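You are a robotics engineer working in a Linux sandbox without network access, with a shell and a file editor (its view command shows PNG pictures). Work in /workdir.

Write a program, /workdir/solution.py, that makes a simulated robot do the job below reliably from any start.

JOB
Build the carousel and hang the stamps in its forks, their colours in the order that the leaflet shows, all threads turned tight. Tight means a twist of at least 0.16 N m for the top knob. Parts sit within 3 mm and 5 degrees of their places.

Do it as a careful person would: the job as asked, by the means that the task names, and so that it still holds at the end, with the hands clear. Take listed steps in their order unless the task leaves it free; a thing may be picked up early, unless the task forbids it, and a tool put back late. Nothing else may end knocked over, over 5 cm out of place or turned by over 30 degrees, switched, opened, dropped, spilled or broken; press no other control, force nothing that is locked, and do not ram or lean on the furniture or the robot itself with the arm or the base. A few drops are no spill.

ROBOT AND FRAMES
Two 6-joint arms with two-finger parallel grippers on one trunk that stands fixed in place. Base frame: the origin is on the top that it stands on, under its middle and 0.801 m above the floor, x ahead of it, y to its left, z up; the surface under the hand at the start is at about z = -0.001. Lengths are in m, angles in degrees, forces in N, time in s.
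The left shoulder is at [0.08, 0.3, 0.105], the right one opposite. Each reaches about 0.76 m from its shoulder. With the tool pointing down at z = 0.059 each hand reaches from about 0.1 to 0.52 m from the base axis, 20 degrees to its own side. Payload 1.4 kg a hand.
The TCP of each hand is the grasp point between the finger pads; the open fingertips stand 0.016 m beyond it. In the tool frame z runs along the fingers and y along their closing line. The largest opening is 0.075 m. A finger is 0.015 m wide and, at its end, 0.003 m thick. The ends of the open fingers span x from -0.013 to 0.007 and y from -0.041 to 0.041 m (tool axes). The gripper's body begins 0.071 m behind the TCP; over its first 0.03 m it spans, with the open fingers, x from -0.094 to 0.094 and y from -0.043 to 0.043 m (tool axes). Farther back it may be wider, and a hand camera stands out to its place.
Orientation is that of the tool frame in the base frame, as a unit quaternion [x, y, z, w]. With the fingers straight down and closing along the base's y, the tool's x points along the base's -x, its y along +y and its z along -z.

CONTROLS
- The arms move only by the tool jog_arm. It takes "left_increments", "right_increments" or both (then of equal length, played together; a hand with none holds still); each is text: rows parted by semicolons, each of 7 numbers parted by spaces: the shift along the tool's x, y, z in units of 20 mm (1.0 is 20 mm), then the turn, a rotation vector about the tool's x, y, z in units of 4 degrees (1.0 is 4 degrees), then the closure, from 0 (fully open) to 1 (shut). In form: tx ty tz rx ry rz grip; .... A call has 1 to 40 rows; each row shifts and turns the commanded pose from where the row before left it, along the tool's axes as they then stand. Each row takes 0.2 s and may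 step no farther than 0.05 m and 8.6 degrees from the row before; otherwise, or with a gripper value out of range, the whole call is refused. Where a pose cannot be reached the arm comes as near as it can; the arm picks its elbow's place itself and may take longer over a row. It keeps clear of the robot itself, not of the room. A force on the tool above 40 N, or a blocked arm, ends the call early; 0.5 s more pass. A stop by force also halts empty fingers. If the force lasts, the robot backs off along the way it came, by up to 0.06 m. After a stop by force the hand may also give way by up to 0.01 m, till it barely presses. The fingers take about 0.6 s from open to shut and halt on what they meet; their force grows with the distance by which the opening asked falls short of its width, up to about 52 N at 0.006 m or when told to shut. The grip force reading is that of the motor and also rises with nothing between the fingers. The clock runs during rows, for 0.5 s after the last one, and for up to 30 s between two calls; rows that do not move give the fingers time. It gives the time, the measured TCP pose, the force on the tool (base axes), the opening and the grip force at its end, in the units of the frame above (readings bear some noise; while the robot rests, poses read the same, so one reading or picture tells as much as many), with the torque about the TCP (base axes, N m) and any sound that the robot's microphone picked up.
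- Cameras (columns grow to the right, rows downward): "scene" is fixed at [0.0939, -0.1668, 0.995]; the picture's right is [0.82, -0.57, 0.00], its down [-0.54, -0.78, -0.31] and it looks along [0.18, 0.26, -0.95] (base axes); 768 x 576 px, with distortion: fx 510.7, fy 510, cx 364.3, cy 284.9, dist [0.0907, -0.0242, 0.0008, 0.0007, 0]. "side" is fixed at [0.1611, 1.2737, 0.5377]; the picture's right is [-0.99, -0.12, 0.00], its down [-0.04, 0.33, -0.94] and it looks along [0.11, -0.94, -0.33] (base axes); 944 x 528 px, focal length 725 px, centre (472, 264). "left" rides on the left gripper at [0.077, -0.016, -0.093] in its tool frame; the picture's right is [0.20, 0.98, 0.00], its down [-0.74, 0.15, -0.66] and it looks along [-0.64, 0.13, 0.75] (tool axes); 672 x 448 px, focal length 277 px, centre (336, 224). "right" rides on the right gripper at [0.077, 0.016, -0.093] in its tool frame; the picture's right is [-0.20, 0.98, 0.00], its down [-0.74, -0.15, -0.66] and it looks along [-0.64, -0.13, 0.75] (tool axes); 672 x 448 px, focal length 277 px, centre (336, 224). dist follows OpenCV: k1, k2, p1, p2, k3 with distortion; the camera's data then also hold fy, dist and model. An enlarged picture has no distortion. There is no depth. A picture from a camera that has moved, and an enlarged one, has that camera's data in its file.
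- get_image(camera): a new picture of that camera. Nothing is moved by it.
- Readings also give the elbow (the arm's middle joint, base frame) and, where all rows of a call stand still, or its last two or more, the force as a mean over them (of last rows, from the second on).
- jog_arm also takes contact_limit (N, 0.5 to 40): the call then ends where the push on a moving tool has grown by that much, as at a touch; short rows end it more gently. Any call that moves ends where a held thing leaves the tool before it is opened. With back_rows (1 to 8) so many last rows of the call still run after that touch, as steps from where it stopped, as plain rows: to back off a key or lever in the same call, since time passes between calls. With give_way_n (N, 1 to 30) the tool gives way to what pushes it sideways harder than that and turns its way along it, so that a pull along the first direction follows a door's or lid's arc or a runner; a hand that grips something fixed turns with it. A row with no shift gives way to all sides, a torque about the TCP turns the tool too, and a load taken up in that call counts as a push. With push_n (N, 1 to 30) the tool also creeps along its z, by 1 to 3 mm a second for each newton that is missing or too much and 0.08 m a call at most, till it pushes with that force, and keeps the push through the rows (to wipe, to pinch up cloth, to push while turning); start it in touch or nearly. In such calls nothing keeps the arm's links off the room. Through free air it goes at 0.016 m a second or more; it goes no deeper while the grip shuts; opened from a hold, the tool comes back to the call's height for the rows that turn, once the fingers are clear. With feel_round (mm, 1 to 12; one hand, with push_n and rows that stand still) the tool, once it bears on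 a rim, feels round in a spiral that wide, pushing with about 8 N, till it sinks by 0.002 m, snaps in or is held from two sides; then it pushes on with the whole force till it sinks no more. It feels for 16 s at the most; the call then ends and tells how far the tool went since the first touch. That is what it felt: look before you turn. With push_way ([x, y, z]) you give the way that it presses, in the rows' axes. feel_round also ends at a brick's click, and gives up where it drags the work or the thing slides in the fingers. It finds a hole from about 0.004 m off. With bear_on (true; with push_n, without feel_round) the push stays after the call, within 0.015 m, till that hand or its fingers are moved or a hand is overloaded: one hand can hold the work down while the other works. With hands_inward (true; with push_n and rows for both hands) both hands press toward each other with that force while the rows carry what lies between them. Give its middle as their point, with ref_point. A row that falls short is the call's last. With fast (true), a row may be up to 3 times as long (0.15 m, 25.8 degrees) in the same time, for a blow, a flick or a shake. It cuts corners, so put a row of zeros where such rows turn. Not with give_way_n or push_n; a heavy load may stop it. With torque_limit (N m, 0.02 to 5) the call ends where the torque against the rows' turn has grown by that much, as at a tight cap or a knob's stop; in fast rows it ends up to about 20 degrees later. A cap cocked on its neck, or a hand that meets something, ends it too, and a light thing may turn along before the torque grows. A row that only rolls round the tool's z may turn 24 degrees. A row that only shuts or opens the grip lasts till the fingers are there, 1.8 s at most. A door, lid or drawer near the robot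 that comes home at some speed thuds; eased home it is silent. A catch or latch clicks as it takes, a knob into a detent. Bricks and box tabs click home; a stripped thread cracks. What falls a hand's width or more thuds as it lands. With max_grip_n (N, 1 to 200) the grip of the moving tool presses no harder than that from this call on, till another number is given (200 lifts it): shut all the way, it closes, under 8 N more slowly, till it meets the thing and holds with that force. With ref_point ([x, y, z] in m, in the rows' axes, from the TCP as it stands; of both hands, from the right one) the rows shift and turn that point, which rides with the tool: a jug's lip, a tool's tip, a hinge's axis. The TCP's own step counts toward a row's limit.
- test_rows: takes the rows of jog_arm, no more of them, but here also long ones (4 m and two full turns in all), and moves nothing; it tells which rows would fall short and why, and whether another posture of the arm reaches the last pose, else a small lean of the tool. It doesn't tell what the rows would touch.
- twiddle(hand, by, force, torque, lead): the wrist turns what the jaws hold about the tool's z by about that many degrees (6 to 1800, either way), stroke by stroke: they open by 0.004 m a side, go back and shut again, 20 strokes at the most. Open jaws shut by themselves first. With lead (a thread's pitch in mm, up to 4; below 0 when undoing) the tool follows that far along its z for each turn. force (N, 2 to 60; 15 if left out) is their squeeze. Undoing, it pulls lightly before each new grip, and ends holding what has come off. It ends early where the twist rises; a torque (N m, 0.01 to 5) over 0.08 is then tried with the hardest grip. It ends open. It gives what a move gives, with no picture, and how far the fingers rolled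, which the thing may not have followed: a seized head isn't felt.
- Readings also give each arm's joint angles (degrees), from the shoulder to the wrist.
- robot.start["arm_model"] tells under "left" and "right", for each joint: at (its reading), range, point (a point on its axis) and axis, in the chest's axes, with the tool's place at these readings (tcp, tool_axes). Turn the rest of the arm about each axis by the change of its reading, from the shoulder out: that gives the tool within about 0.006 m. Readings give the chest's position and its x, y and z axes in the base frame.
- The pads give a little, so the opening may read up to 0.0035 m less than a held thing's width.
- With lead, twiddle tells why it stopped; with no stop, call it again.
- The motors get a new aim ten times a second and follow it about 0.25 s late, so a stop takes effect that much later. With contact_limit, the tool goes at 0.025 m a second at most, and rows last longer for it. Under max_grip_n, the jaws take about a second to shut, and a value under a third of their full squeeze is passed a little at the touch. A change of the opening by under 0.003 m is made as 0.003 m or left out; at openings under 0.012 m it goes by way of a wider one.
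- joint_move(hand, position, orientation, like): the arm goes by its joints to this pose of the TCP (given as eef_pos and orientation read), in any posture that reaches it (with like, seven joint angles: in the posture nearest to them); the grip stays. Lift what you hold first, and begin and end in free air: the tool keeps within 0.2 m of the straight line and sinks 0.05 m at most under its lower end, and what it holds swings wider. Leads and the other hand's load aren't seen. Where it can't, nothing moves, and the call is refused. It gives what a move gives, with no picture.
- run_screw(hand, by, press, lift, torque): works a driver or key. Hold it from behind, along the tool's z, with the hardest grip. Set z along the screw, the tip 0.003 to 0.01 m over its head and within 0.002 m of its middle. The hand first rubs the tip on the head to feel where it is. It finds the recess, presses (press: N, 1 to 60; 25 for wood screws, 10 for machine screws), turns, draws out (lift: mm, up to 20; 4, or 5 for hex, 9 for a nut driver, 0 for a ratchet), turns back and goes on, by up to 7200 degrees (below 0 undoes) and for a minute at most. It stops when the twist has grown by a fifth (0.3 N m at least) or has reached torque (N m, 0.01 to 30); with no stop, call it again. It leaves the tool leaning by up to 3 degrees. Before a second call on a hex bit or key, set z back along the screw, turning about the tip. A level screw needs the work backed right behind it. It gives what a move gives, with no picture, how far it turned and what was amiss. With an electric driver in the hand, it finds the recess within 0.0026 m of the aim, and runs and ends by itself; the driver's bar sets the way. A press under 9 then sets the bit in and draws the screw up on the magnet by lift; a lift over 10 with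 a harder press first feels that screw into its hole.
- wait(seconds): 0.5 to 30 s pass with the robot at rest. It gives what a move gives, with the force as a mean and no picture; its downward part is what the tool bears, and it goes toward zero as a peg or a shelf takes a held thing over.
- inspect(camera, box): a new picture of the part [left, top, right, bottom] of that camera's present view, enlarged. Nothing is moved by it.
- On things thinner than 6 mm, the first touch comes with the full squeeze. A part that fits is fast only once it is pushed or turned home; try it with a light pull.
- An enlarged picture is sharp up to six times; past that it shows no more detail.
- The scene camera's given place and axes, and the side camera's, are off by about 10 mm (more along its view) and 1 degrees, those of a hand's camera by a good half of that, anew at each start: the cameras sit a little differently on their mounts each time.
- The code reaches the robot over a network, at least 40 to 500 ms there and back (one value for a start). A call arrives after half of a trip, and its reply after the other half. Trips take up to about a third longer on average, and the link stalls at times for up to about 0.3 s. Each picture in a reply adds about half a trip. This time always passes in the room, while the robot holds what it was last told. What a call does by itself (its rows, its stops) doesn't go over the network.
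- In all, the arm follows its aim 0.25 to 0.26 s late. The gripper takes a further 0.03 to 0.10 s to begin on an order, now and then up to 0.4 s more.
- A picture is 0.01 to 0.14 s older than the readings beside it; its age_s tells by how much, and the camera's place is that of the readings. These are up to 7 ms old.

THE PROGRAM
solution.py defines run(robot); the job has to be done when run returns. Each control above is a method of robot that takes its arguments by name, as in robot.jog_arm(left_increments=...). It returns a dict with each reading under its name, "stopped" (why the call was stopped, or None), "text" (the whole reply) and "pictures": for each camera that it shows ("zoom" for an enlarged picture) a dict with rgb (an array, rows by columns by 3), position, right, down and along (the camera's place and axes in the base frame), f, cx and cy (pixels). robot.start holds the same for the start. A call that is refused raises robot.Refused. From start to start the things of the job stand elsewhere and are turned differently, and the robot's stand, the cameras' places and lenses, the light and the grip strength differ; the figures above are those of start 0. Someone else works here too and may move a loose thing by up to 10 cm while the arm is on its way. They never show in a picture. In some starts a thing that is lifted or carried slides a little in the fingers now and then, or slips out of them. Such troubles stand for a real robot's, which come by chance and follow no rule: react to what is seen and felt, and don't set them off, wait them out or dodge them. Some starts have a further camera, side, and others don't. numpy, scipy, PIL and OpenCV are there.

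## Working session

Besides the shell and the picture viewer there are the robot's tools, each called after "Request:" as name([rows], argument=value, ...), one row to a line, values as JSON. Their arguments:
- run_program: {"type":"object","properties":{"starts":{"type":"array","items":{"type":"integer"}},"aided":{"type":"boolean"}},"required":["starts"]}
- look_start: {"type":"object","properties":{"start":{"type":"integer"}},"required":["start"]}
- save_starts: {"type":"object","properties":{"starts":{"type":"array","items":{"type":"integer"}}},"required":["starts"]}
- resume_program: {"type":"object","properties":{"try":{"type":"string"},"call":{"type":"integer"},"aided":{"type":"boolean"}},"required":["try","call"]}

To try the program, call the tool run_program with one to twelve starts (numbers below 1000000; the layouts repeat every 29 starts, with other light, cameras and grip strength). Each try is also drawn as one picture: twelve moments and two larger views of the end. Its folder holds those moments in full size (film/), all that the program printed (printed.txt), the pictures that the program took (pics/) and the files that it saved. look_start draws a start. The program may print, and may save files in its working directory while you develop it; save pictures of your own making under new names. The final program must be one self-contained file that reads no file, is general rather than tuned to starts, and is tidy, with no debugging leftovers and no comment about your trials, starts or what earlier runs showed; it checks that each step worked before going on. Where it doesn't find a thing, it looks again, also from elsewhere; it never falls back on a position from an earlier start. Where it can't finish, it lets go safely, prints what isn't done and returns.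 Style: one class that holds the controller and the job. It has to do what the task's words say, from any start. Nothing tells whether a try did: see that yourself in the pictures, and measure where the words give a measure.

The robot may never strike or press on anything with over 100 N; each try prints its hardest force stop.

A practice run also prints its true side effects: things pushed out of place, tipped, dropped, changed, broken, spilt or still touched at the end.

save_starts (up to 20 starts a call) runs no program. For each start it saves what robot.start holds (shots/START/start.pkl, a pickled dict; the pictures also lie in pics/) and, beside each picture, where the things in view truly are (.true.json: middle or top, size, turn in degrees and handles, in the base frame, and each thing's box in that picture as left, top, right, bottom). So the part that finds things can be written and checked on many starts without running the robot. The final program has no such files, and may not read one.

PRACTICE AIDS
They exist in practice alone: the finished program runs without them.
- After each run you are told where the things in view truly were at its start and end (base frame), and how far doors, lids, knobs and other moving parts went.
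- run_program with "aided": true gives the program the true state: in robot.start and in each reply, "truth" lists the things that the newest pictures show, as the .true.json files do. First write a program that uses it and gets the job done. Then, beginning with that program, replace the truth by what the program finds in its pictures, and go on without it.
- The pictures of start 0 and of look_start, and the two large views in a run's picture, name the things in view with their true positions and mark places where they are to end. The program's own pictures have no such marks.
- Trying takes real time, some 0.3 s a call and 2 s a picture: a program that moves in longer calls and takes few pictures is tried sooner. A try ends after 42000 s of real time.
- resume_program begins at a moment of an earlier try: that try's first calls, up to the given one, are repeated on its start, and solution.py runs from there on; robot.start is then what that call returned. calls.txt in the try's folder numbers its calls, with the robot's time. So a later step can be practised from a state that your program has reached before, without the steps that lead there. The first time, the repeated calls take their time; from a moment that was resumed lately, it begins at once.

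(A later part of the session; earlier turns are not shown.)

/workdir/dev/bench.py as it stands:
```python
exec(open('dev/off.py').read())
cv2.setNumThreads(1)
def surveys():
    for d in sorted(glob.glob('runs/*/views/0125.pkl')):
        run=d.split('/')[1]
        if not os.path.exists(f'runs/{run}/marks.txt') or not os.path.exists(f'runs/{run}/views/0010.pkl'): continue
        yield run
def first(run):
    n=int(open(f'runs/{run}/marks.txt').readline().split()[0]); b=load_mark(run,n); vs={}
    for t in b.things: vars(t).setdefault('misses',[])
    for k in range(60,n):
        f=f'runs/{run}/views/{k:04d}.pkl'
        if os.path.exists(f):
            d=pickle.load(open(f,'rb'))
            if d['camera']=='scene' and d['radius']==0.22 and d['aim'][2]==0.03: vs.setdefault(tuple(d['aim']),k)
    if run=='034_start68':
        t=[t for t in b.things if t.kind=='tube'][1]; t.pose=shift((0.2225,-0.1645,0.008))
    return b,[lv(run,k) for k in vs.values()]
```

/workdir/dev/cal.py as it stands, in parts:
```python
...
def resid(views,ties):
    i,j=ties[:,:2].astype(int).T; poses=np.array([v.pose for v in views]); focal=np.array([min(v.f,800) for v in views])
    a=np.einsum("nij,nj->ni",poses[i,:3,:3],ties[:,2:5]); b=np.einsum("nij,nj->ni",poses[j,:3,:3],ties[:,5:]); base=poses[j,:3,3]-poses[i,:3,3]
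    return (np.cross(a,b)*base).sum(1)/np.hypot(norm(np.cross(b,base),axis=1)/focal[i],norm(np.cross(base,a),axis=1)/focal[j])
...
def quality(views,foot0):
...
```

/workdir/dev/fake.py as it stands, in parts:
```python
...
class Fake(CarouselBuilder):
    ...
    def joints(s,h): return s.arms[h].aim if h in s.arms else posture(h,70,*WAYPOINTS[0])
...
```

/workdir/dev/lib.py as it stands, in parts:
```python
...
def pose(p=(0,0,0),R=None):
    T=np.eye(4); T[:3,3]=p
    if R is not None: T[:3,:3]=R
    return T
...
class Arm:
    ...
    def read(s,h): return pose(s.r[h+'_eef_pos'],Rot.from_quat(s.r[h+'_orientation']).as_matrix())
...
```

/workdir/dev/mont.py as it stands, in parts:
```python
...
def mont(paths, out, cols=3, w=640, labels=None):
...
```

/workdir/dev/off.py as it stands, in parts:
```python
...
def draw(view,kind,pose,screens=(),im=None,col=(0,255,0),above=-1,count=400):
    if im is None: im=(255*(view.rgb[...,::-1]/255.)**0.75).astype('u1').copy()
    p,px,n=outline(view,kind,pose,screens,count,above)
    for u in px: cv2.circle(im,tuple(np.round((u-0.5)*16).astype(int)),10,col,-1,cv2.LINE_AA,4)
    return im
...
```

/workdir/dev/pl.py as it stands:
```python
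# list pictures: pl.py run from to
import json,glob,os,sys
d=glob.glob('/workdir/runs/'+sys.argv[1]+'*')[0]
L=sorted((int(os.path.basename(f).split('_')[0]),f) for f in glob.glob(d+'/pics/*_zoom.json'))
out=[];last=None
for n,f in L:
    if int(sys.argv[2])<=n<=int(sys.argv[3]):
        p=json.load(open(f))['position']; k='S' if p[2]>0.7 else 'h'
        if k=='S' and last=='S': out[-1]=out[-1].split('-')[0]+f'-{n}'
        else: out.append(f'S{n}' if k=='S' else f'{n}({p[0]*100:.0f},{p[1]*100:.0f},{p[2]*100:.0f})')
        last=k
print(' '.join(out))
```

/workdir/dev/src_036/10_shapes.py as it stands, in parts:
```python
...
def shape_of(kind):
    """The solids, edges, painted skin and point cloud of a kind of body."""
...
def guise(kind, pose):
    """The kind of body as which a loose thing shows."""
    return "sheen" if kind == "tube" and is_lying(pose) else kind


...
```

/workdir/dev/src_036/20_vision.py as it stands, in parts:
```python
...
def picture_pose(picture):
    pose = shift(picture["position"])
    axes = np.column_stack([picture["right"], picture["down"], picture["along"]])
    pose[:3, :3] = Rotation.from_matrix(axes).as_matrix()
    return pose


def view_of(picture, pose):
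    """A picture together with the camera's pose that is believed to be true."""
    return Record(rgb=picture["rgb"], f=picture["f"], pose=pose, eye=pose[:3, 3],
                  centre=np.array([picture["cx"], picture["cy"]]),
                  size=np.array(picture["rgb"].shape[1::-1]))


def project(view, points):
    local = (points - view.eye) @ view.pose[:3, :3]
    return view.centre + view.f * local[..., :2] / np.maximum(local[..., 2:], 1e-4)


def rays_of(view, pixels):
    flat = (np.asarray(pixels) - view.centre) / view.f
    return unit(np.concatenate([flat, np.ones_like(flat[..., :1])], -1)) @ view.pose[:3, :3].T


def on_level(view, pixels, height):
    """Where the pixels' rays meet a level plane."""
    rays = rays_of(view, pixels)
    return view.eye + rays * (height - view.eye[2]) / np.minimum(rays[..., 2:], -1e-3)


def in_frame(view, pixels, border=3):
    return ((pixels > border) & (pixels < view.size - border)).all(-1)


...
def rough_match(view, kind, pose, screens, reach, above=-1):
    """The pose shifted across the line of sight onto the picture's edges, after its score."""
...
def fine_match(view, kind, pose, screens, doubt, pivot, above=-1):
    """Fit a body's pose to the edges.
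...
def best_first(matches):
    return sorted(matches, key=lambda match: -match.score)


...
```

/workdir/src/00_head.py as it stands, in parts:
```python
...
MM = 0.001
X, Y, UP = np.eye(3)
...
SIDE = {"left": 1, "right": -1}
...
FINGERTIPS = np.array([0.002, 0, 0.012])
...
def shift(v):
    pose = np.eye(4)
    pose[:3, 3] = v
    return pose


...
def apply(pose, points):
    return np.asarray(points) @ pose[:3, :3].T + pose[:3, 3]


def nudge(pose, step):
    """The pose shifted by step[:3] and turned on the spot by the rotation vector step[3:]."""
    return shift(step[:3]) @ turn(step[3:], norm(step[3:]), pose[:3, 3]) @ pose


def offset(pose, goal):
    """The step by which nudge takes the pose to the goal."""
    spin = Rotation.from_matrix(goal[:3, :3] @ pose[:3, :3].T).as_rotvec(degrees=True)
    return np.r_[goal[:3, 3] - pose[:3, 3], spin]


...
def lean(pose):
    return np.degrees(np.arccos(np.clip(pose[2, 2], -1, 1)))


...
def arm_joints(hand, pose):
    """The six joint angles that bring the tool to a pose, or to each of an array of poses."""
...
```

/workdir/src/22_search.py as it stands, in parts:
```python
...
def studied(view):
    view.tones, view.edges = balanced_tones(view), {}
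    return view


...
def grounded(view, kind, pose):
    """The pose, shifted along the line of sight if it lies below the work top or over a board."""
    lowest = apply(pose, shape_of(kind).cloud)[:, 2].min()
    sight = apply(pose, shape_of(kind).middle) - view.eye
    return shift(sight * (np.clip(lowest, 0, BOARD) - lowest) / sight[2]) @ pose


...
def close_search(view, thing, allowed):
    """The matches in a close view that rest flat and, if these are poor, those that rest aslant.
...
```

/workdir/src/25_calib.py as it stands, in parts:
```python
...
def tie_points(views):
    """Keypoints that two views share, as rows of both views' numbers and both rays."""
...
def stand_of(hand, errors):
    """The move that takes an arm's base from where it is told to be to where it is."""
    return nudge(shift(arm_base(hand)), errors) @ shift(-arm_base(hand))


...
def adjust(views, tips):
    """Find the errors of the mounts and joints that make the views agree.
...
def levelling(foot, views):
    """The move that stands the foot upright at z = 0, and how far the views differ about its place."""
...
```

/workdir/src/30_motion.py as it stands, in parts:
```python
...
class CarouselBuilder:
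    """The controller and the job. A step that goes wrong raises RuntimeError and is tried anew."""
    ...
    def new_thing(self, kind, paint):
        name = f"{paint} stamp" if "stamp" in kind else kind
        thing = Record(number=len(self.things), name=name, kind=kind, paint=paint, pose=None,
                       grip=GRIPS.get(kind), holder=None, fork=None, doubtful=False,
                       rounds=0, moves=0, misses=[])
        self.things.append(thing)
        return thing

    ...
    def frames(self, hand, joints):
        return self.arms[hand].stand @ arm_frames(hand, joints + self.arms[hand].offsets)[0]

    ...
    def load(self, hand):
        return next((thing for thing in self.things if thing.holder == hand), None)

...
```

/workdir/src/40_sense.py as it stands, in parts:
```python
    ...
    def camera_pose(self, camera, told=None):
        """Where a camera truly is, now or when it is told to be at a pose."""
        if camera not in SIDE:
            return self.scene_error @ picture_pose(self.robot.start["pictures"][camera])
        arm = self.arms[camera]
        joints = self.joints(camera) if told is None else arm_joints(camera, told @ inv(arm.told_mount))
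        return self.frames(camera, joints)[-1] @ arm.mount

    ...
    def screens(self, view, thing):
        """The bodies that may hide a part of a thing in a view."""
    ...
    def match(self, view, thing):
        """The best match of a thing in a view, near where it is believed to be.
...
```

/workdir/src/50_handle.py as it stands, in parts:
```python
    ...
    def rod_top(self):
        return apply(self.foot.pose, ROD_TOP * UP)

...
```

```bash
cd /workdir && cat > dev/raw.py <<'E'
# rebuild the calibration of a run without harness from its pictures
exec(open('/workdir/dev/cal.py').read())
import json
def rawpic(d,n):
    f=f'{d}/pics/{n:03d}_zoom'; p=json.load(open(f+'.json')); p['rgb']=cv2.imread(f+'.png')[...,::-1].copy(); return p
def rawview(b,d,n,cam=None,aim=None):
    p=rawpic(d,n); told=picture_pose(p)
    if cam is None: cam='scene' if told[2,3]>0.7 else None
    v=view_of(p,b.camera_pose(cam,told)); v.camera,v.told,v.n=cam,told,n
    if cam in SIDE:
        v.mount=b.arms[cam].told_mount; v.joints=arm_joints(cam,told@inv(v.mount))
    if aim is not None:
        v.aim=aim; v.distance=max((aim-v.eye)@v.pose[:3,2],0.05); v.radius=v.size[1]/2/v.f*v.distance; v=studied(v)
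    return v
def rawcal(run):
    d=glob.glob('/workdir/runs/'+run+'*')[0]; R=_R(); R.start=pickle.load(open('/workdir/shots/%s/start.pkl'%d.split('start')[1],'rb')); b=CarouselBuilder(R)
    N=sorted(int(os.path.basename(f).split('_')[0]) for f in glob.glob(d+'/pics/*_zoom.json'))
    sc=[];hv=[]
    for n in N:
        if json.load(open(f'{d}/pics/{n:03d}_zoom.json'))['position'][2]>0.7:
            if hv: break
            sc.append(n)
        else: hv.append(n)
    views=[rawview(b,d,n) for n in sc[:-3]+sc[-2:]]
    v=rawview(b,d,sc[-3]); last=rawview(b,d,sc[-3],aim=on_level(v,v.size/2,shape_of('foot').middle[2]))
    foot0=grounded(last,'foot',close_search(last,b.foot,lambda p:True)[0][0].pose)
    seen={'left':[],'right':[]}; cam='left'; cnt=0
    for n in hv:
        whole=rawpic(d,n)['f']<1.05*R.start['pictures'][cam]['f']
        if whole and cnt==14 and cam=='left': cam='right'
        v=rawview(b,d,n,cam)
        if whole: views.append(v); cnt+=1
        else:
            tool=v.pose@inv(v.mount); v=rawview(b,d,n,cam,apply(tool,FINGERTIPS))
            g=[rough_match(v,"open jaws",shift(dd*v.pose[:3,2])@tool,(),0.018,-0.014)[1] for dd in np.linspace(-0.015,0.015,7)]
            m=best_first(fine_match(v,"open jaws",x,(),[0.005]*3+[0.5]*3,FINGERTIPS,-0.014) for x in g)[0]
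            seen[cam].append((m.score,apply(inv(v.pose)@m.pose,FINGERTIPS)))
    tips={h:(b.arms[h].told_mount,np.median([p for _,p in sorted(seen[h],key=lambda q:-q[0])[:3]],0)) for h in SIDE}
    return d,b,views,tips,foot0,seen
def finishcal(b,views,tips,foot0):
    errors,points=adjust(views,tips)
    b.scene_error=views[0].pose@inv(views[0].told); foot=b.scene_error@foot0
    level,scatter=levelling(foot,[v for v in views if in_frame(v,project(v,foot[:3,3]))])
    b.scene_error=level@b.scene_error
    for hand,arm in b.arms.items():
        mount,arm.offsets,base=errors[hand].reshape(3,6); arm.mount,arm.stand=nudge(arm.told_mount,mount),level@stand_of(hand,base)
    b.foot.pose=shift((level@foot)[:3,3]); return errors,level,scatter
E
cat > /tmp/a.py <<'E'
exec(open('/workdir/dev/raw.py').read())
for run in sys.argv[1:]:
    d,b,views,tips,foot0,seen=rawcal(run)
    errors,level,scatter=finishcal(b,views,tips,foot0)
    print(run,Counter(v.camera for v in views),quality(views,foot0),'level',offset(np.eye(4),level)*U6,'foot',b.foot.pose[:3,3]*1000)
    ties=tie_points(views); r=resid(views,ties); print(' ties',Counter(views[int(t[0])].camera[0]+views[int(t[1])].camera[0] for t,x in zip(ties,r) if abs(x)<0.8),len(ties))
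    for h in SIDE:
        e=errors[h].reshape(3,6); print(' ',h,e[0]*U6,e[1],e[2]*U6,[round(float(s),2) for s,_ in seen[h]])
    b.troubles=None; pickle.dump(vars(b)|{'robot':b.robot.start},open('/tmp/cal_%s.pkl'%run,'wb'))
E
python3 /tmp/a.py 040_start96 040_start100 040_start101
```

```text
040_start96 Counter({'left': 14, 'right': 14, 'scene': 12}) sc 1.6 20  2.0  4.9 z -1.5 level [-0.01  0.    0.18 -0.05 -0.34 -0.  ] foot [325.53 229.99 -13.87]
 ties Counter({'rr': 2526, 'lr': 2079, 'll': 1628, 'sr': 1033, 'sl': 1013}) 9273
  left [-3.86 -0.19  2.28 -0.75 -0.4   0.03] [ 0.48  0.4  -1.45  1.57  2.24  0.24] [-1.84 -1.5   0.23 -0.01 -0.15 -0.04] [0.69, 0.67, 0.76, 0.71, 0.73]
  right [-1.76  6.07 -3.13  0.04  0.05 -0.  ] [ 0.36  0.48 -1.01  1.43  0.78 -1.73] [ 0.37  2.12  1.82 -0.05 -0.12  0.03] [0.73, 0.71, 0.73, 0.76, 0.75]
040_start100 Counter({'left': 14, 'right': 14, 'scene': 12}) sc 1.1 22  1.3  2.2 z -1.8 level [-0.06  0.01  2.5  -0.13 -0.81 -0.  ] foot [303.5  223.24   0.48]
 ties Counter({'lr': 2652, 'll': 2585, 'rr': 2197, 'sl': 2086, 'sr': 797}) 11530
  left [-12.97  -3.06  11.46   0.17   0.01   0.41] [-0.57  0.62 -0.83  1.37 -1.43 -0.81] [ 2.22 -0.5  -0.91  0.25 -0.04  0.05] [0.7, 0.77, 0.68, 0.77, 0.73]
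  right [ 0.11  1.96  4.85 -0.43  0.47 -0.04] [ 0.32  0.72 -0.55 -0.74  0.7  -1.29] [-3.8   0.76  1.52 -0.2  -0.17  0.03] [0.74, 0.73, 0.79, 0.8, 0.69]
040_start101 Counter({'left': 14, 'right': 14, 'scene': 12}) sc 1.9 22  2.5  4.4 z -1.8 level [-0.02 -0.    2.99  0.03 -0.3  -0.  ] foot [307.44 137.17   3.12]
 ties Counter({'ll': 2960, 'lr': 2549, 'rr': 1927, 'sr': 174, 'sl': 60}) 8504
  left [2.03 2.69 2.31 0.43 0.18 0.03] [-0.04  0.44 -0.69 -1.1  -0.04 -5.17] [-2.81 -2.95 -0.36  0.15 -0.32  0.  ] [0.79, 0.79, 0.76, 0.72, 0.77]
  right [ 0.93  6.77 -5.35 -0.01  0.19 -0.03] [ 0.17 -0.32 -0.2   0.01  0.92 -0.25] [ 1.93  2.55  0.13 -0.15  0.2   0.02] [0.65, 0.75, 0.71, 0.73, 0.72]
```

```bash
cd /workdir && cat >> dev/raw.py <<'E'
def loadraw(run):
    d=glob.glob('/workdir/runs/'+run+'*')[0]; st=_U(open('/tmp/cal_%s.pkl'%run,'rb')).load(); R=_R(); R.start=st.pop('robot'); b=CarouselBuilder(R); vars(b).update(st); b.reply=dict(b.reply); return d,b
def sethand(b,v,width):
    T=v.told@inv(v.mount); h=v.camera
    b.reply[h+'_eef_pos']=T[:3,3]; b.reply[h+'_orientation']=Rotation.from_matrix(T[:3,:3]).as_quat(); b.reply[h+'_width']=width
E
cat > /tmp/b.py <<'E'
exec(open('/workdir/dev/raw.py').read())
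d,b=loadraw('040_start96'); t=b.new_thing('tube','steel')
# scene estimates
P={}
for n in list(range(143,177))+list(range(348,378)):
    v=rawview(b,d,n); aim=on_level(v,v.size/2,0.04)
    for name,p in dict(A=(0.23,-0.132),B=(0.36,-0.28),C=(0.161,0.017)).items():
        if norm(aim[:2]-p)<0.045 and v.f>2000:
            v=rawview(b,d,n,aim=aim); fl,asl=close_search(v,t,lambda p:True)
            if fl: P[name]=grounded(v,'tube',fl[0].pose); print(n,name,'%.2f'%fl[0].score,P[name][:3,3]*1000,lean(P[name]))
ims=[]
for n,name,w in ((234,'C',.034),(236,'C',.034),(341,'A',.034),(343,'A',.034),(408,'B',.034),(483,'B',.034),(614,'A',.034),(733,'A',.034),(735,'A',.034)):
    t.pose=P[name]; v=rawview(b,d,n,'right',apply(t.pose,shape_of('tube').middle)); sethand(b,v,w)
    m=b.match(v,t); print(n,'%.2f'%m.score,m.step*U6)
    im=draw(v,guise('tube',t.pose),t.pose,b.screens(v,t),col=(0,0,255)); im=draw(v,guise('tube',t.pose),m.pose,b.screens(v,t),im); ims.append(im[::-1,::-1].copy())
mont(ims,'dev/m1.png',3,520)
E
python3 /tmp/b.py; grep -n "def guise" -A8 src/*.py
```

```text
src/10_shapes.py:140:def guise(kind, pose):
src/10_shapes.py-141-    """The kind of body as which a loose thing shows."""
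src/10_shapes.py-142-    return "sheen" if kind == "tube" and is_lying(pose) else kind
src/10_shapes.py-143-
src/10_shapes.py-144-
src/10_shapes.py-145-def span(kind, grasp):
src/10_shapes.py-146-    """How far apart the fingers have to be to pass a thing that lies so in the tool's frame."""
src/10_shapes.py-147-    x, y, z = apply(grasp, shape_of(kind).cloud).T
src/10_shapes.py-148-    return 2 * np.abs(y[(z < 0.014) & (x < 0.009) & (x > z - 0.02)]).max()Traceback (most recent call last):
  File "/tmp/b.py", line 6, in <module>
    v=rawview(b,d,n); aim=on_level(v,v.size/2,0.04)
  File "<string>", line 7, in rawview
  File "<string>", line 5, in rawpic
FileNotFoundError: [Errno 2] No such file or directory: '/workdir/runs/040_start96/pics/144_zoom.json'
```

View /workdir/dev/m1.png

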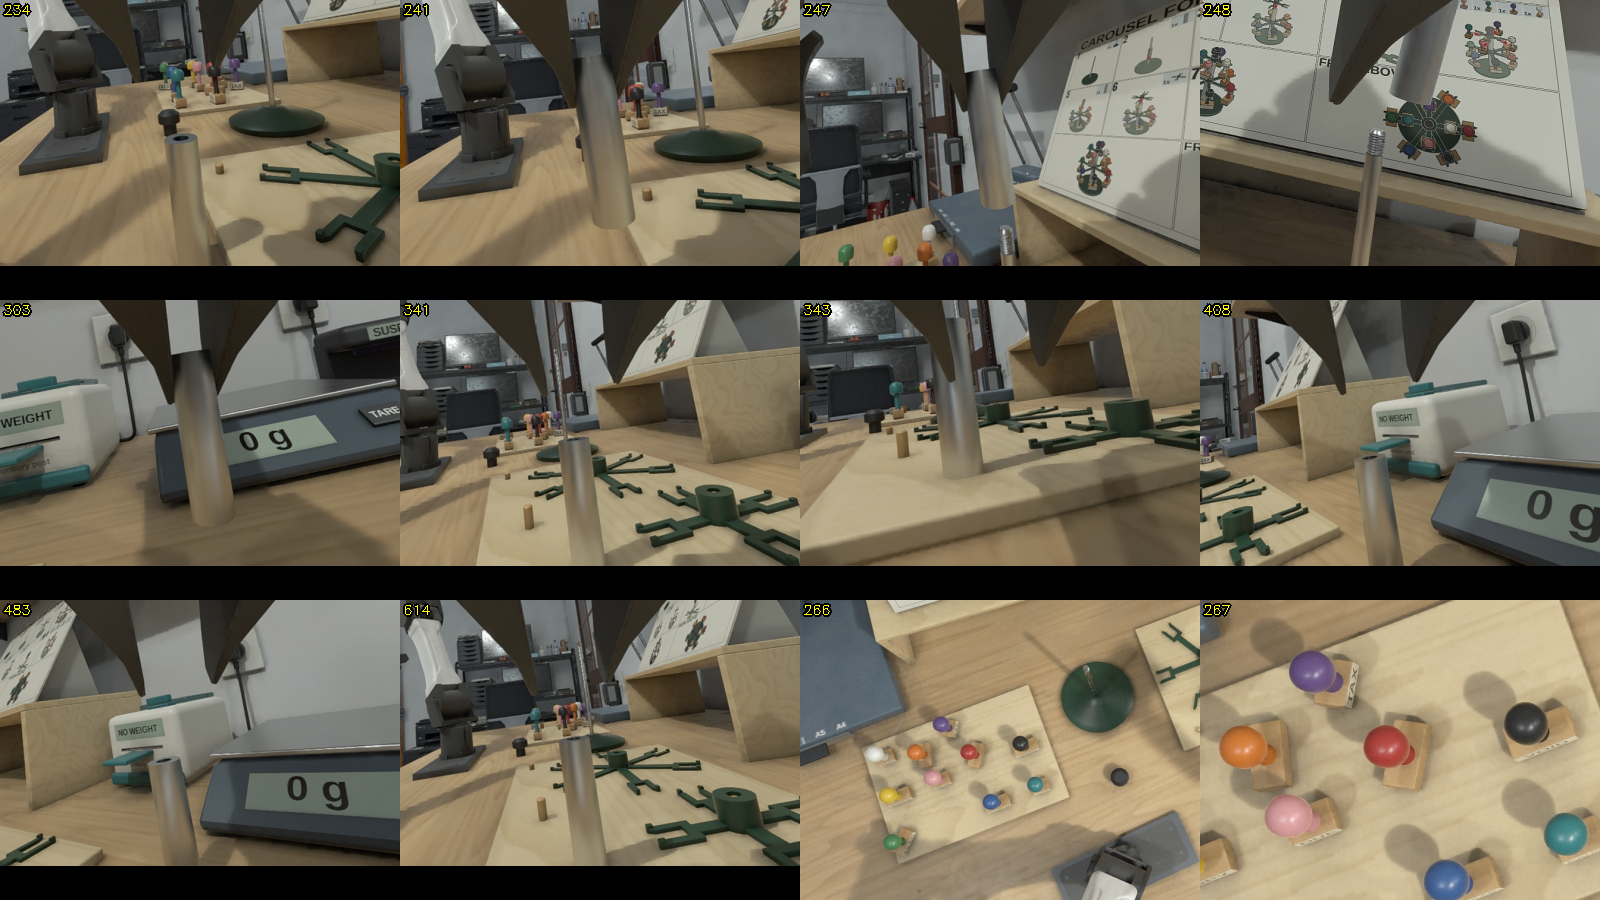

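```bash
cd /workdir && sed -i "s|^    v=rawview(b,d,n); aim=|    if not os.path.exists(f'{d}/pics/{n:03d}_zoom.json'): continue\n    v=rawview(b,d,n); aim=|" /tmp/b.py && python3 /tmp/b.py
```

```text
173 A 0.72 [ 227.39 -131.57    3.29] 0.10124895933982024
175 C 0.79 [157.    18.88   2.98] 0.1110205572239291
375 A 0.72 [ 227.34 -131.55    3.39] 0.11972462711376838
376 B 0.77 [ 367.4  -260.6     0.16] 0.07007876197743966
234 0.76 [ 0.53  2.33 -3.91 -0.06  0.13  0.41]
236 0.73 [ 0.67  2.22 -4.06 -0.29  0.18 -0.46]
341 0.76 [ 1.3   0.86  3.02 -0.2   0.03  0.17]
343 0.80 [1.1  1.33 2.46 0.09 0.06 0.78]
408 0.75 [ 3.14 -1.27 -2.24 -0.14 -0.04 -0.14]
483 0.76 [ 2.21 -1.38 -1.98 -0.41 -0.09 -0.5 ]
614 0.74 [ 0.84  2.37  2.76 -0.17  0.12 -0.44]
733 0.00 [0. 0. 0. 0. 0. 0.]
735 0.00 [0. 0. 0. 0. 0. 0.]
```

```bash
cd /workdir && cat > /tmp/c.py <<'E'
exec(open('/workdir/dev/raw.py').read())
d,b=loadraw('040_start96')
for n in list(range(143,162))+list(range(255,262))+list(range(348,352)):
    if not os.path.exists(f'{d}/pics/{n:03d}_zoom.json'): continue
    v=rawview(b,d,n); print(n,round(v.f),(on_level(v,v.size/2,0.03)*1000).round(),(on_level(v,v.size/2,0.1)*1000).round())
for n in (234,236,241,247,303,311,341,343,408,483,614,733,735,740,745,785):
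    v=rawview(b,d,n,'right'); T=b.frames('right',v.joints)[-1]; print(n,(T[:3,3]*1000).round(),'tilt',round(180-lean(T)),v.joints.round(),round(v.f))
E
python3 /tmp/c.py
```

```text
143 690 [245. 148.  30.] [235. 155. 100.]
145 1075 [481. 271.  30.] [455. 269. 100.]
146 3529 [586. 128.  30.] [552. 135. 100.]
147 2280 [333. 224.  30.] [317. 225. 100.]
148 2280 [333. 224.  30.] [317. 225. 100.]
149 1267 [ 238. -148.   30.] [ 228. -121.  100.]
150 1337 [ 141. -116.   30.] [137. -92. 100.]
151 1369 [111.  65.  30.] [109.  77. 100.]
152 1330 [111. 316.  30.] [109. 311. 100.]
153 1219 [175. 446.  30.] [170. 432. 100.]
154 1322 [ 325. -207.   30.] [ 309. -177.  100.]
155 1397 [ 355. -176.   30.] [ 337. -148.  100.]
156 1419 [375.  62.  30.] [356.  74. 100.]
157 1371 [378. 316.  30.] [358. 311. 100.]
158 1255 [302. 407.  30.] [288. 395. 100.]
159 3386 [315. 447.  30.] [300. 433. 100.]
160 3311 [348. 521.  30.] [331. 502. 100.]
161 3206 [304. 582.  30.] [289. 559. 100.]
255 2282 [346. 232.  30.] [328. 232. 100.]
256 2282 [346. 232.  30.] [328. 232. 100.]
257 1267 [ 238. -148.   30.] [ 228. -121.  100.]
258 1337 [ 141. -116.   30.] [137. -92. 100.]
259 1369 [111.  65.  30.] [109.  77. 100.]
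260 1330 [111. 316.  30.] [109. 311. 100.]
261 1219 [175. 446.  30.] [170. 432. 100.]
348 2280 [333. 224.  30.] [317. 226. 100.]
349 2280 [333. 224.  30.] [317. 226. 100.]
350 1267 [ 238. -148.   30.] [ 228. -121.  100.]
351 1337 [ 141. -116.   30.] [137. -92. 100.]
234 [155. -12. 117.] tilt 52 [ 63. -29. 142.  16.  70. -17.] 482
236 [156.  -1.  70.] tilt 53 [ 64. -22. 150.   1.  70. -17.] 554
241 [156.  18. 100.] tilt 53 [ 67. -20. 142.   7.  73. -15.] 492
247 [308. 213. 285.] tilt 60 [63. 31. 47. 42. 85. -5.] 396
303 [ 356. -268.   83.] tilt 54 [  6. -30. 152.   3.  91.   6.] 498
311 [ 354. -267.   86.] tilt 56 [  6. -32. 154.   2.  91.   6.] 539
341 [ 225. -168.  113.] tilt 60 [  4. -39. 147.  46.  33. -61.] 444
343 [ 239. -164.   58.] tilt 60 [  5. -31. 156.  28.  33. -61.] 556
408 [ 359. -297.  114.] tilt 61 [-24.  -5. 125.  47.  30. -75.] 448
483 [ 353. -291.  113.] tilt 61 [-21. -23. 142.  18.  40. -38.] 443
614 [ 226. -167.  115.] tilt 59 [  3. -27. 139.  59.  30. -81.] 446
733 [ 350. -272.  116.] tilt 60 [ -6. -35. 151.   7.  66. -10.] 458
735 [ 353. -268.   67.] tilt 61 [ -5. -29. 160.  -9.  66. -10.] 566
740 [ 367. -265.   96.] tilt 61 [ -4. -29. 153.  -3.  68.  -9.] 498
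745 [306. 216. 279.] tilt 65 [62. 24. 64. 26. 83. -4.] 371
785 [300. 175.  84.] tilt 63 [ 61.  21. 112. -17.  83.  -2.] 769
```

```bash
cd /workdir && cat > /tmp/c.py <<'E'
exec(open('/workdir/dev/raw.py').read())
pts=np.array(list(product((0.11, 0.38), np.linspace(-0.46, 0.58, 5), [0.03])))
for run in ('040_start96','040_start100','040_start101'):
    d,b=loadraw(run); p=b.robot.start['pictures']['scene']; print(run,{k:v for k,v in p.items() if k in('f','fy','cx','cy','dist','position')})
    for rng,err in ((range(1,30),np.eye(4)),(range(125,175),b.scene_error)):
        b.scene_error=err; out=[]
        for n in rng:
            if not os.path.exists(f'{d}/pics/{n:03d}_zoom.json') or json.load(open(f'{d}/pics/{n:03d}_zoom.json'))['position'][2]<0.7: continue
            v=rawview(b,d,n); q=on_level(v,v.size/2,0.03); k=norm(pts-q,axis=1).argmin()
            if norm(pts[k]-q)<0.015: out.append(f'{(pts[k,:2]*100).round()}{((q-pts[k])[:2]*1000).round(1)}')
        print('  ',*out)
E
python3 /tmp/c.py; grep -n "def grounded" -A14 src/*.py | cut -d- -f3-
```

```text
040_start96 {'position': array([0.08, 0.25, 1.08]), 'f': 680.5, 'cx': 364.3, 'cy': 284.9, 'fy': 679.6, 'dist': array([ 0.09, -0.02,  0.  ,  0.  ,  0.  ])}
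   [11.  6.][2.5 3.1] [11. 32.][ 2.1 -3.4] [ 38. -20.][0.5 7.6] [38.  6.][-1.2  1.3] [38. 32.][-1.7 -2.9]
   [11.  6.][1.  5.1] [11. 32.][ 0.7 -4. ] [38.  6.][-4.8  2.3] [38. 32.][-2.4 -4.2] [38. 58.][-8.2 -2.4]
040_start100 {'position': array([ 0.25, -0.09,  1.08]), 'f': 515.8, 'cx': 364.3, 'cy': 284.9, 'fy': 515.1, 'dist': array([ 0.09, -0.02,  0.  ,  0.  ,  0.  ])}
   [ 11. -20.][3.3 6.1] [11.  6.][3.  0.3] [11. 32.][ 2.6 -2.9] [ 38. -20.][-3.5  6.2] [38.  6.][-4.1  1.2] [38. 32.][-3.  -2.5]
   [ 11. -20.][2.4 6.5] [11.  6.][2.6 0.8] [11. 32.][ 2.3 -2. ] [ 38. -20.][-3.4  6. ] [38.  6.][-2.6  0.2] [38. 32.][-3.  -2.1]
040_start101 {'position': array([0.42, 0.56, 1.34]), 'f': 704.2, 'cx': 364.3, 'cy': 284.9, 'fy': 703.2, 'dist': array([ 0.09, -0.02,  0.  ,  0.  ,  0.  ])}
   [ 11. -20.][-0.4  3.2] [11.  6.][0.3 0.1] [11. 32.][ 1.5 -1.7] [ 38. -20.][-4.1  3.3] [38.  6.][-2.5  1.1] [38. 32.][-2.6 -2.7]
   [ 11. -20.][0.3 2.4] [11.  6.][0.4 1.1] [11. 32.][ 0.1 -1.6] [ 38. -20.][-5.2  4.8] [38.  6.][-3.3  1.2] [38. 32.][-2.6 -2.2]
src/22_search.py:134:def grounded(view, kind, pose):
    """The pose, shifted along the line of sight if it lies below the work top or over a board."""
    lowest = apply(pose, shape_of(kind).cloud)[:, 2].min()
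    sight = apply(pose, shape_of(kind).middle) - view.eye
    return shift(sight * (np.clip(lowest, 0, BOARD) - lowest) / sight[2]) @ pose


def propped(kind, match):
    """The best match near a poor one, for a thing that may rest aslant on something."""
    view, middle = match.view, shape_of(kind).middle
    tip = partial(turn, about=apply(match.pose, middle))
    poses = [grounded(view, kind, tip(heading(way), tilt) @ tip(UP, spin) @ match.pose)
             for tilt, way, spin in product((8, 16, 24), range(0, 360, 30), (0, -6, 6))]
    return best_match(view, guise(kind, match.pose), poses, (), [0.006] * 3 + [5] * 3, middle)
```

```bash
cd /workdir && grep -n "def studied" -A16 src/*.py | cut -d- -f3-; python3 dev/pl.py 040_start96 0 142 | cut -c1-900; python3 - <<'E'
import pickle,json
s=pickle.load(open('/workdir/shots/96/start.pkl','rb'))
print({k:v for k,v in s['pictures']['right'].items() if k!='rgb'}, s['right_eef_pos'], s['right_orientation'])
import glob; print(glob.glob('/workdir/runs/040_start96/pics/000*'))
E
cat runs/040_start96/pics/000_right.json; cat runs/040_start96/printed.txt | head -3
```

```text
src/22_search.py:18:def studied(view):
    view.tones, view.edges = balanced_tones(view), {}
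    return view


def colour_distance(tones, paint):
    """How unlike a paint the tones are: a squared distance in units of the usual spread."""
    wanted = tones_of(PAINTS[paint])
    grey, chroma = unit(np.ones(3)), hue_of(wanted)
    axes = np.array([grey / 0.7, unit(chroma) / (0.08 + 0.2 * norm(chroma)),
                     np.cross(grey, unit(chroma)) / (0.06 + 0.08 * norm(chroma))], np.float32)
    return np.square((tones - wanted) @ axes.T) @ np.ones(3, np.float32)


def level_map(view, height, step):
    """A grid of places on a level, and the tones that the view has there."""
    ticks = np.arange(-1.2 * view.radius, 1.2 * view.radius, step)
S11-23 27(16,46,22) 28(16,46,22) 31(15,50,15) 34(15,48,23) 38(18,35,28) 39(18,35,29) 42(23,22,29) 46(20,33,22) 50(24,42,22) 51(24,42,22) 54(13,33,25) 58(22,19,23) 61(7,21,15) 62(7,21,15) 66(11,9,22) 70(11,20,18) 73(15,-1,23) 74(15,-1,23) 78(9,2,19) 87(14,-33,20) 88(14,-33,20) 91(29,-35,26) 95(17,-29,23) 98(17,-17,19) 99(17,-17,19) 103(16,2,25) 106(11,-13,26) 109(15,-6,27) 110(15,-6,27) 114(29,-10,23) 117(16,-1,23) 121(5,4,29) 122(5,4,29) 125(5,10,27) 129(4,-7,19) 132(1,-17,24) 133(1,-17,24) 136(9,-26,18)
{'position': array([ 0.3214, -0.2814,  0.2251]), 'right': array([0.2074, 0.9783, 0.0056]), 'down': array([ 0.7344, -0.1594,  0.6598]), 'along': array([ 0.6464, -0.1327, -0.7514]), 'f': 276.8, 'cx': 336.0, 'cy': 224.0, 'age_s': 0.04} [0.3989, -0.2976, 0.1308] [0.002, 1.0, 0.003, 0.003]
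['/workdir/runs/040_start96/pics/000_scene.png', '/workdir/runs/040_start96/pics/000_left.json', '/workdir/runs/040_start96/pics/000_left.png', '/workdir/runs/040_start96/pics/000_scene.json', '/workdir/runs/040_start96/pics/000_right.png', '/workdir/runs/040_start96/pics/000_side.json', '/workdir/runs/040_start96/pics/000_right.json', '/workdir/runs/040_start96/pics/000_side.png']
{"position": [0.3214, -0.2814, 0.2251], "right": [0.2074, 0.9783, 0.0056], "down": [0.7344, -0.1594, 0.6598], "along": [0.6464, -0.1327, -0.7514], "f": 276.8, "cx": 336.0, "cy": 224.0, "age_s": 0.04}Looking again: the right arm cannot reach.
Looking again: the tube is not where it was.
Looking again: the tube is not where it was.
```

```bash
cd /workdir && cat > /tmp/d.py <<'E'
exec(open('/workdir/dev/raw.py').read())
run=sys.argv[1]
d,b,views,tips,foot0,seen=rawcal(run)
F=[features(v) for v in views]
for v,f in zip(views,F): v.found=f
rng=np.random.default_rng(1)
def features(v):
    k=rng.permutation(len(v.found[0])); return v.found[0][k],v.found[1][k]
for rep in range(8):
    for v in views: v.pose=v.told; v.eye=v.told[:3,3]
    errors,level,scatter=finishcal(b,views,tips,foot0)
    print('%.1f'%(scatter*1000),'level',offset(np.eye(4),level)*U6,'foot',b.foot.pose[:3,3]*1000,errors['scene']*U6,errors['right'][6:12])
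E
python3 /tmp/d.py 040_start96
```

```text
1.6 level [-0.01  0.    0.34 -0.05 -0.33  0.  ] foot [325.57 229.98 -13.91] [ 12.75  -5.4  -18.62   1.04   1.39  -0.17] [ 0.35  0.48 -1.06  1.48  0.77 -1.73]
1.5 level [-0.01  0.    0.12 -0.07 -0.34 -0.  ] foot [325.6  230.09 -13.62] [ 12.56  -5.47 -18.11   1.05   1.37  -0.18] [ 0.36  0.5  -0.99  1.4   0.78 -1.73]
1.5 level [-0.01  0.    0.3  -0.07 -0.32  0.  ] foot [325.75 230.12 -13.66] [ 12.31  -5.43 -18.38   1.05   1.35  -0.16] [ 0.35  0.52 -1.05  1.43  0.78 -1.8 ]
1.6 level [-0.01  0.    0.23 -0.06 -0.33  0.  ] foot [325.58 230.02 -13.89] [ 12.75  -5.45 -18.43   1.05   1.38  -0.16] [ 0.36  0.5  -1.03  1.43  0.78 -1.74]
1.6 level [-0.01  0.    0.13 -0.05 -0.34  0.  ] foot [325.35 230.   -13.57] [ 13.93  -5.9  -17.8    1.07   1.46  -0.15] [ 0.36  0.46 -1.02  1.45  0.78 -1.75]
1.6 level [-0.01  0.    0.11 -0.07 -0.34 -0.  ] foot [325.49 229.93 -14.1 ] [ 12.53  -5.67 -18.59   1.06   1.38  -0.17] [ 0.36  0.47 -1.    1.44  0.76 -1.7 ]
1.5 level [-0.01  0.    0.09 -0.06 -0.34  0.  ] foot [325.47 230.   -13.51] [ 13.24  -5.59 -17.85   1.05   1.42  -0.17] [ 0.36  0.49 -1.05  1.47  0.78 -1.77]
1.6 level [-0.01  0.    0.25 -0.06 -0.33  0.  ] foot [325.64 229.95 -14.18] [ 12.6   -5.66 -18.8    1.05   1.38  -0.16] [ 0.35  0.47 -1.01  1.44  0.77 -1.77]
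```

```bash
cd /workdir && cat > /tmp/e.py <<'E'
exec(open('/workdir/dev/raw.py').read())
d,b=loadraw('040_start96'); t=b.new_thing('tube','steel')
b.foot.pose=shift([.3255,.230,0])
def box(v,point,radius):
    whole=view_of(b.robot.start['pictures'][v.camera],v.pose); dist=(point-whole.eye)@whole.pose[:3,2]
    share=whole.f*radius*norm(point-whole.eye)/dist**2/whole.size[1]
    seen=project(whole,v.eye+rays_of(v,v.size/2)); return 'centre',project(whole,point).round(),seen.round(),'f',round(whole.f/2/share),round(v.f)
for n,c in ((247,'right'),(248,'left'),(745,'right'),(746,'left'),(748,'right'),(749,'left'),(807,'left'),(808,'right'),(813,'left'),(814,'right')):
    v=rawview(b,d,n,c,b.rod_top()); sethand(b,v,0.018); m=b.match(v,b.foot); print(n,c,'%.2f'%m.score,m.step*U6,*box(v,b.rod_top(),0.055))
for n,p in ((234,(157,18.9,3)),(236,(157,18.9,3)),(341,(227.3,-131.5,3.4)),(343,(227.3,-131.5,3.4)),(408,(367.4,-260.6,0)),(614,(227.3,-131.5,3.4)),(733,(367.4,-260.6,0)),(735,(367.4,-260.6,0))):
    q=np.array(p)*MM+shape_of('tube').middle; v=rawview(b,d,n,'right',q); print(n,*box(v,q,shape_of('tube').size+0.018))
E
python3 /tmp/e.py
```

```text
247 right 0.56 [-1.74 -1.13  0.2   0.16  0.21  0.31] centre [287.  48.] [299. 157.] f 455 396
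248 left 0.71 [ 0.6  -1.4  -5.49  0.05  0.1  -0.23] centre [225. 160.] [211. 151.] f 839 770
745 right 0.59 [-0.85  2.26 -0.61  0.3   0.5   0.13] centre [273.  53.] [285. 167.] f 428 371
746 left 0.70 [ 5.3  -0.46 -6.66  0.48  0.04  0.16] centre [398. 165.] [386. 159.] f 961 926
748 right 0.55 [-0.52 -5.27  1.9   0.51  0.71 -0.13] centre [291.  75.] [295. 166.] f 413 374
749 left 0.62 [ 5.61 -0.53 -2.69  0.5   0.01  0.13] centre [398. 165.] [392. 158.] f 961 944
807 left 0.79 [-1.72  0.78 -0.54  0.05 -0.32  0.28] centre [349. 150.] [347. 144.] f 521 508
808 right 0.72 [ 1.33  1.85  0.07  0.23  0.31 -0.84] centre [346. 166.] [348. 164.] f 1036 1025
813 left 0.77 [-0.58 -1.05 -0.91  0.07 -0.09 -0.04] centre [340. 168.] [340. 166.] f 515 508
814 right 0.68 [-0.66 -1.5   0.75  0.31  0.23 -1.46] centre [346. 166.] [348. 165.] f 1036 1033
234 centre [311.  66.] [298. 128.] f 555 482
236 centre [320. 148.] [317. 134.] f 582 554
341 centre [321.  59.] [301. 140.] f 525 444
343 centre [357. 163.] [318. 135.] f 611 556
408 centre [327.  47.] [300. 138.] f 508 448
614 centre [309.  60.] [290. 139.] f 530 446
733 centre [300.  33.] [294. 136.] f 445 458
735 centre [316. 140.] [313. 137.] f 539 566
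```

```bash
cd /workdir && cat > /tmp/f.py <<'E'
exec(open('/workdir/dev/raw.py').read())
d,b=loadraw('040_start96'); t=b.new_thing('tube','steel')
b.foot.pose=shift([.3255,.230,0]); ims=[]
for n in (147,255,348):
    v=rawview(b,d,n,aim=apply(b.foot.pose,0.1*UP)); m=b.match(v,b.foot); print(n,'%.2f'%m.score,m.step*U6,v.told[:3,3],project(v,v.aim),v.size/2,v.centre)
    ims.append(draw(v,'foot',b.foot.pose))
t.pose=shift([.2273,-.1315,.0034])
for n in (341,343,614):
    v=rawview(b,d,n,'right',apply(t.pose,shape_of('tube').middle)); ims.append(draw(v,'tube',t.pose)[::-1,::-1].copy())
mont(ims,'dev/m1.png',3,500)
print(picture_pose(b.robot.start['pictures']['scene']), json.load(open(d+'/pics/147_zoom.json')),json.load(open(d+'/pics/011_zoom.json')),json.load(open(d+'/pics/000_scene.json')))
E
python3 /tmp/f.py
```

```text
147 0.73 [-2.84 -0.   -1.53 -0.03 -0.11 -0.2 ] [0.08 0.25 1.08] [365.01 274.6 ] [384. 288.] [551.3 381.1]
255 0.71 [-2.97 -0.09 -0.91 -0.02 -0.12 -0.22] [0.08 0.25 1.08] [391.52 291.35] [384. 288.] [577.9 397.9]
348 0.74 [-2.78 -0.   -1.8  -0.04 -0.12 -0.77] [0.08 0.25 1.08] [366.61 274.6 ] [384. 288.] [552.9 381.1]
[[-0.41 -0.89  0.18  0.08]
 [-0.91  0.4  -0.08  0.25]
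 [-0.   -0.2  -0.98  1.08]
 [ 0.    0.    0.    1.  ]] {'position': [0.0817, 0.2451, 1.0846], 'right': [-0.4128, -0.9108, 0.0], 'down': [-0.8925, 0.4045, -0.1997], 'along': [0.1819, -0.0824, -0.9799], 'f': 2280.4, 'cx': 551.3, 'cy': 381.1, 'age_s': 0.03} {'position': [0.0817, 0.2451, 1.0846], 'right': [-0.4128, -0.9108, 0.0], 'down': [-0.8925, 0.4045, -0.1997], 'along': [0.1819, -0.0824, -0.9799], 'f': 1246.8, 'cx': 41.8, 'cy': 400.0, 'age_s': 0.024} {'position': [0.0817, 0.2451, 1.0846], 'right': [-0.4128, -0.9108, 0.0], 'down': [-0.8925, 0.4045, -0.1997], 'along': [0.1819, -0.0824, -0.9799], 'f': 680.5, 'cx': 364.3, 'cy': 284.9, 'fy': 679.6, 'dist': [0.0907, -0.0242, 0.0008, 0.0007, 0], 'model': 'radial', 'age_s': 0.027}
```

View /workdir/dev/m1.png

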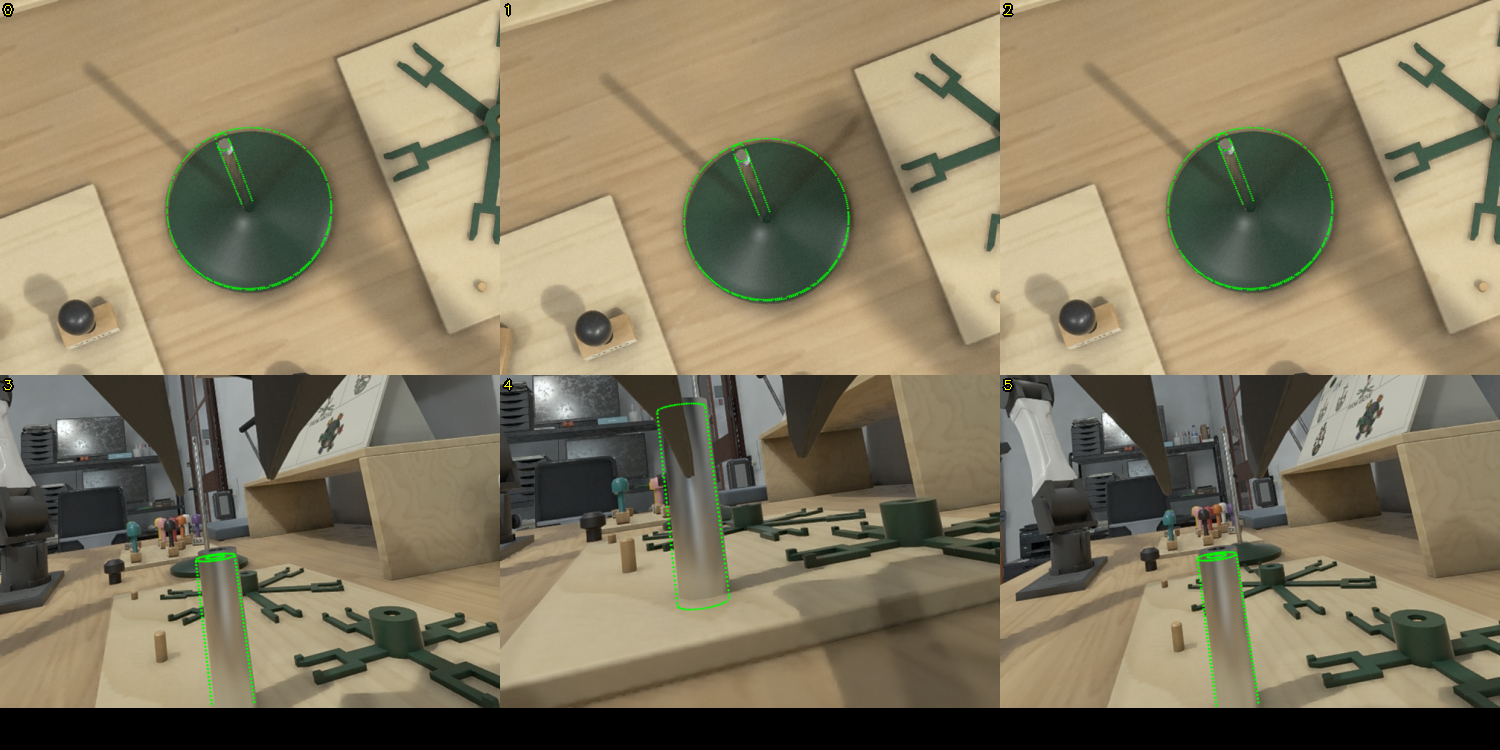

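```bash
cd /workdir && sed -n '/^def search/,/^def grounded/p;/^def close_search/,/^def [a-z_]*(.*/p' src/22_search.py | head -70; cat > /tmp/g.py <<'E'
exec(open('/workdir/dev/raw.py').read())
d,b,views,tips,foot0,seen=rawcal('040_start96')
print(lean(foot0),foot0[:3,3]*1000)
v=rawview(b,d,21)
for z in (0,0.02,0.05,0.1):
    last=rawview(b,d,21,aim=on_level(v,v.size/2,z)); last.radius=shape_of('foot').size+0.045
    fl,asl=close_search(last,b.foot,lambda p:True); print(z,[(round(m.score,2),round(lean(m.pose),1)) for m in fl],[(round(m.score,2),round(lean(m.pose),1)) for m in asl])
E
python3 /tmp/g.py
```

```text
def search(views, thing, fallen, allowed):
    """The matches for a loose thing in the views, at places that the test allows."""
    kind, shape, found = KINDS[thing.kind], shape_of(thing.kind), []
    leads = [lead for lead in leads_for(views, thing, fallen) if allowed(lead[1])]
    leads, reach = leads[:20 if thing.paint in GREYS else 6], 0.008 + kind.radius / 2
    for (view, place), rests in product(leads, resting_poses(thing.kind, fallen)):
        body, guesses = guise(thing.kind, rests[0]), []
        for rest in rests:
            spot = apply(rest, kind.spot * UP)
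            guess = shift(on_level(view, project(view, place), spot[2] + BOARD / 2) - spot) @ rest
            if in_frame(view, project(view, apply(guess, shape.cloud[::9]))).mean() > 0.85:
                guesses.append(rough_match(view, body, guess, (), reach))
        found += [fine_match(view, body, guess, (), RESTING, shape.middle)
                  for score, guess in sorted(guesses, key=lambda pair: -pair[0])[:2] if score > 0.45]
    return [match for match in found if allowed(apply(match.pose, kind.spot * UP))
            and has_its_paint(match.view, thing, match.pose)]


def close_search(view, thing, allowed):
def close_search(view, thing, allowed):
    """The matches in a close view that rest flat and, if these are poor, those that rest aslant.
    """The matches in a close view that rest flat and, if these are poor, those that rest aslant.


    An upright pose is a little favoured, as from above it may look like the one upside down.
    An upright pose is a little favoured, as from above it may look like the one upside down.
    """
    """
    flat = best_first(search([view], thing, False, allowed) + search([view], thing, True, allowed))
    flat = best_first(search([view], thing, False, allowed) + search([view], thing, True, allowed))
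    aslant = [propped(thing.kind, match) for match in flat[:6] if flat[0].score < 0.7]
    aslant = [propped(thing.kind, match) for match in flat[:6] if flat[0].score < 0.7]
    aslant = [match for match in aslant if has_its_paint(view, thing, match.pose)]
    aslant = [match for match in aslant if has_its_paint(view, thing, match.pose)]
    for match in flat + aslant:
    for match in flat + aslant:
        match.score += 0.05 * (lean(match.pose) < 40)
        match.score += 0.05 * (lean(match.pose) < 40)
    return best_first(flat), best_first(aslant)
    return best_first(flat), best_first(aslant)




# -------------------------------------------------------------------- leaflet
# -------------------------------------------------------------------- leaflet


def sheet_frame(points):
def sheet_frame(points):
    """The leaning sheet among the points: x to its right, y up it, z towards the reader."""
    points = points[(np.abs(points - (0.6, 0, 0.28)) < (0.35, 0.7, 0.17)).all(1)]
    rng, members = np.random.default_rng(0), points[:0]
    for _ in range(400 if len(points) > 30 else 0):
        a, b, c = rng.choice(points, 3, replace=False)
        normal = unit(np.cross(b - a, c - a))
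        near = points[np.abs((points - a) @ normal) < 4 * MM]
        if 0.25 < abs(normal[2]) < 0.75 and len(near) > len(members):
            members = near
    if len(members) < 30:
        return None
    frame = shift(np.percentile(members, (3, 97), axis=0).mean(0))
    normal = np.linalg.svd(members - members.mean(0), full_matrices=False)[2][2]
    normal *= np.sign(normal[2])
    right = unit(np.cross(UP, normal))
    frame[:3, :3] = np.c_[right, np.cross(normal, right), normal]
    return shift(normal * (normal @ (members.mean(0) - frame[:3, 3]))) @ frame


def flattened(view, frame, half, step):
0.8399265895353896 [338.87 216.44   8.88]
0 [(np.float64(0.62), np.float64(0.9))] [(np.float64(0.76), np.float64(7.4))]
0.02 [(np.float64(0.62), np.float64(0.9))] [(np.float64(0.76), np.float64(7.4))]
0.05 [(np.float64(0.62), np.float64(0.9))] [(np.float64(0.76), np.float64(7.4))]
0.1 [(np.float64(0.62), np.float64(0.9))] [(np.float64(0.76), np.float64(7.4))]
```

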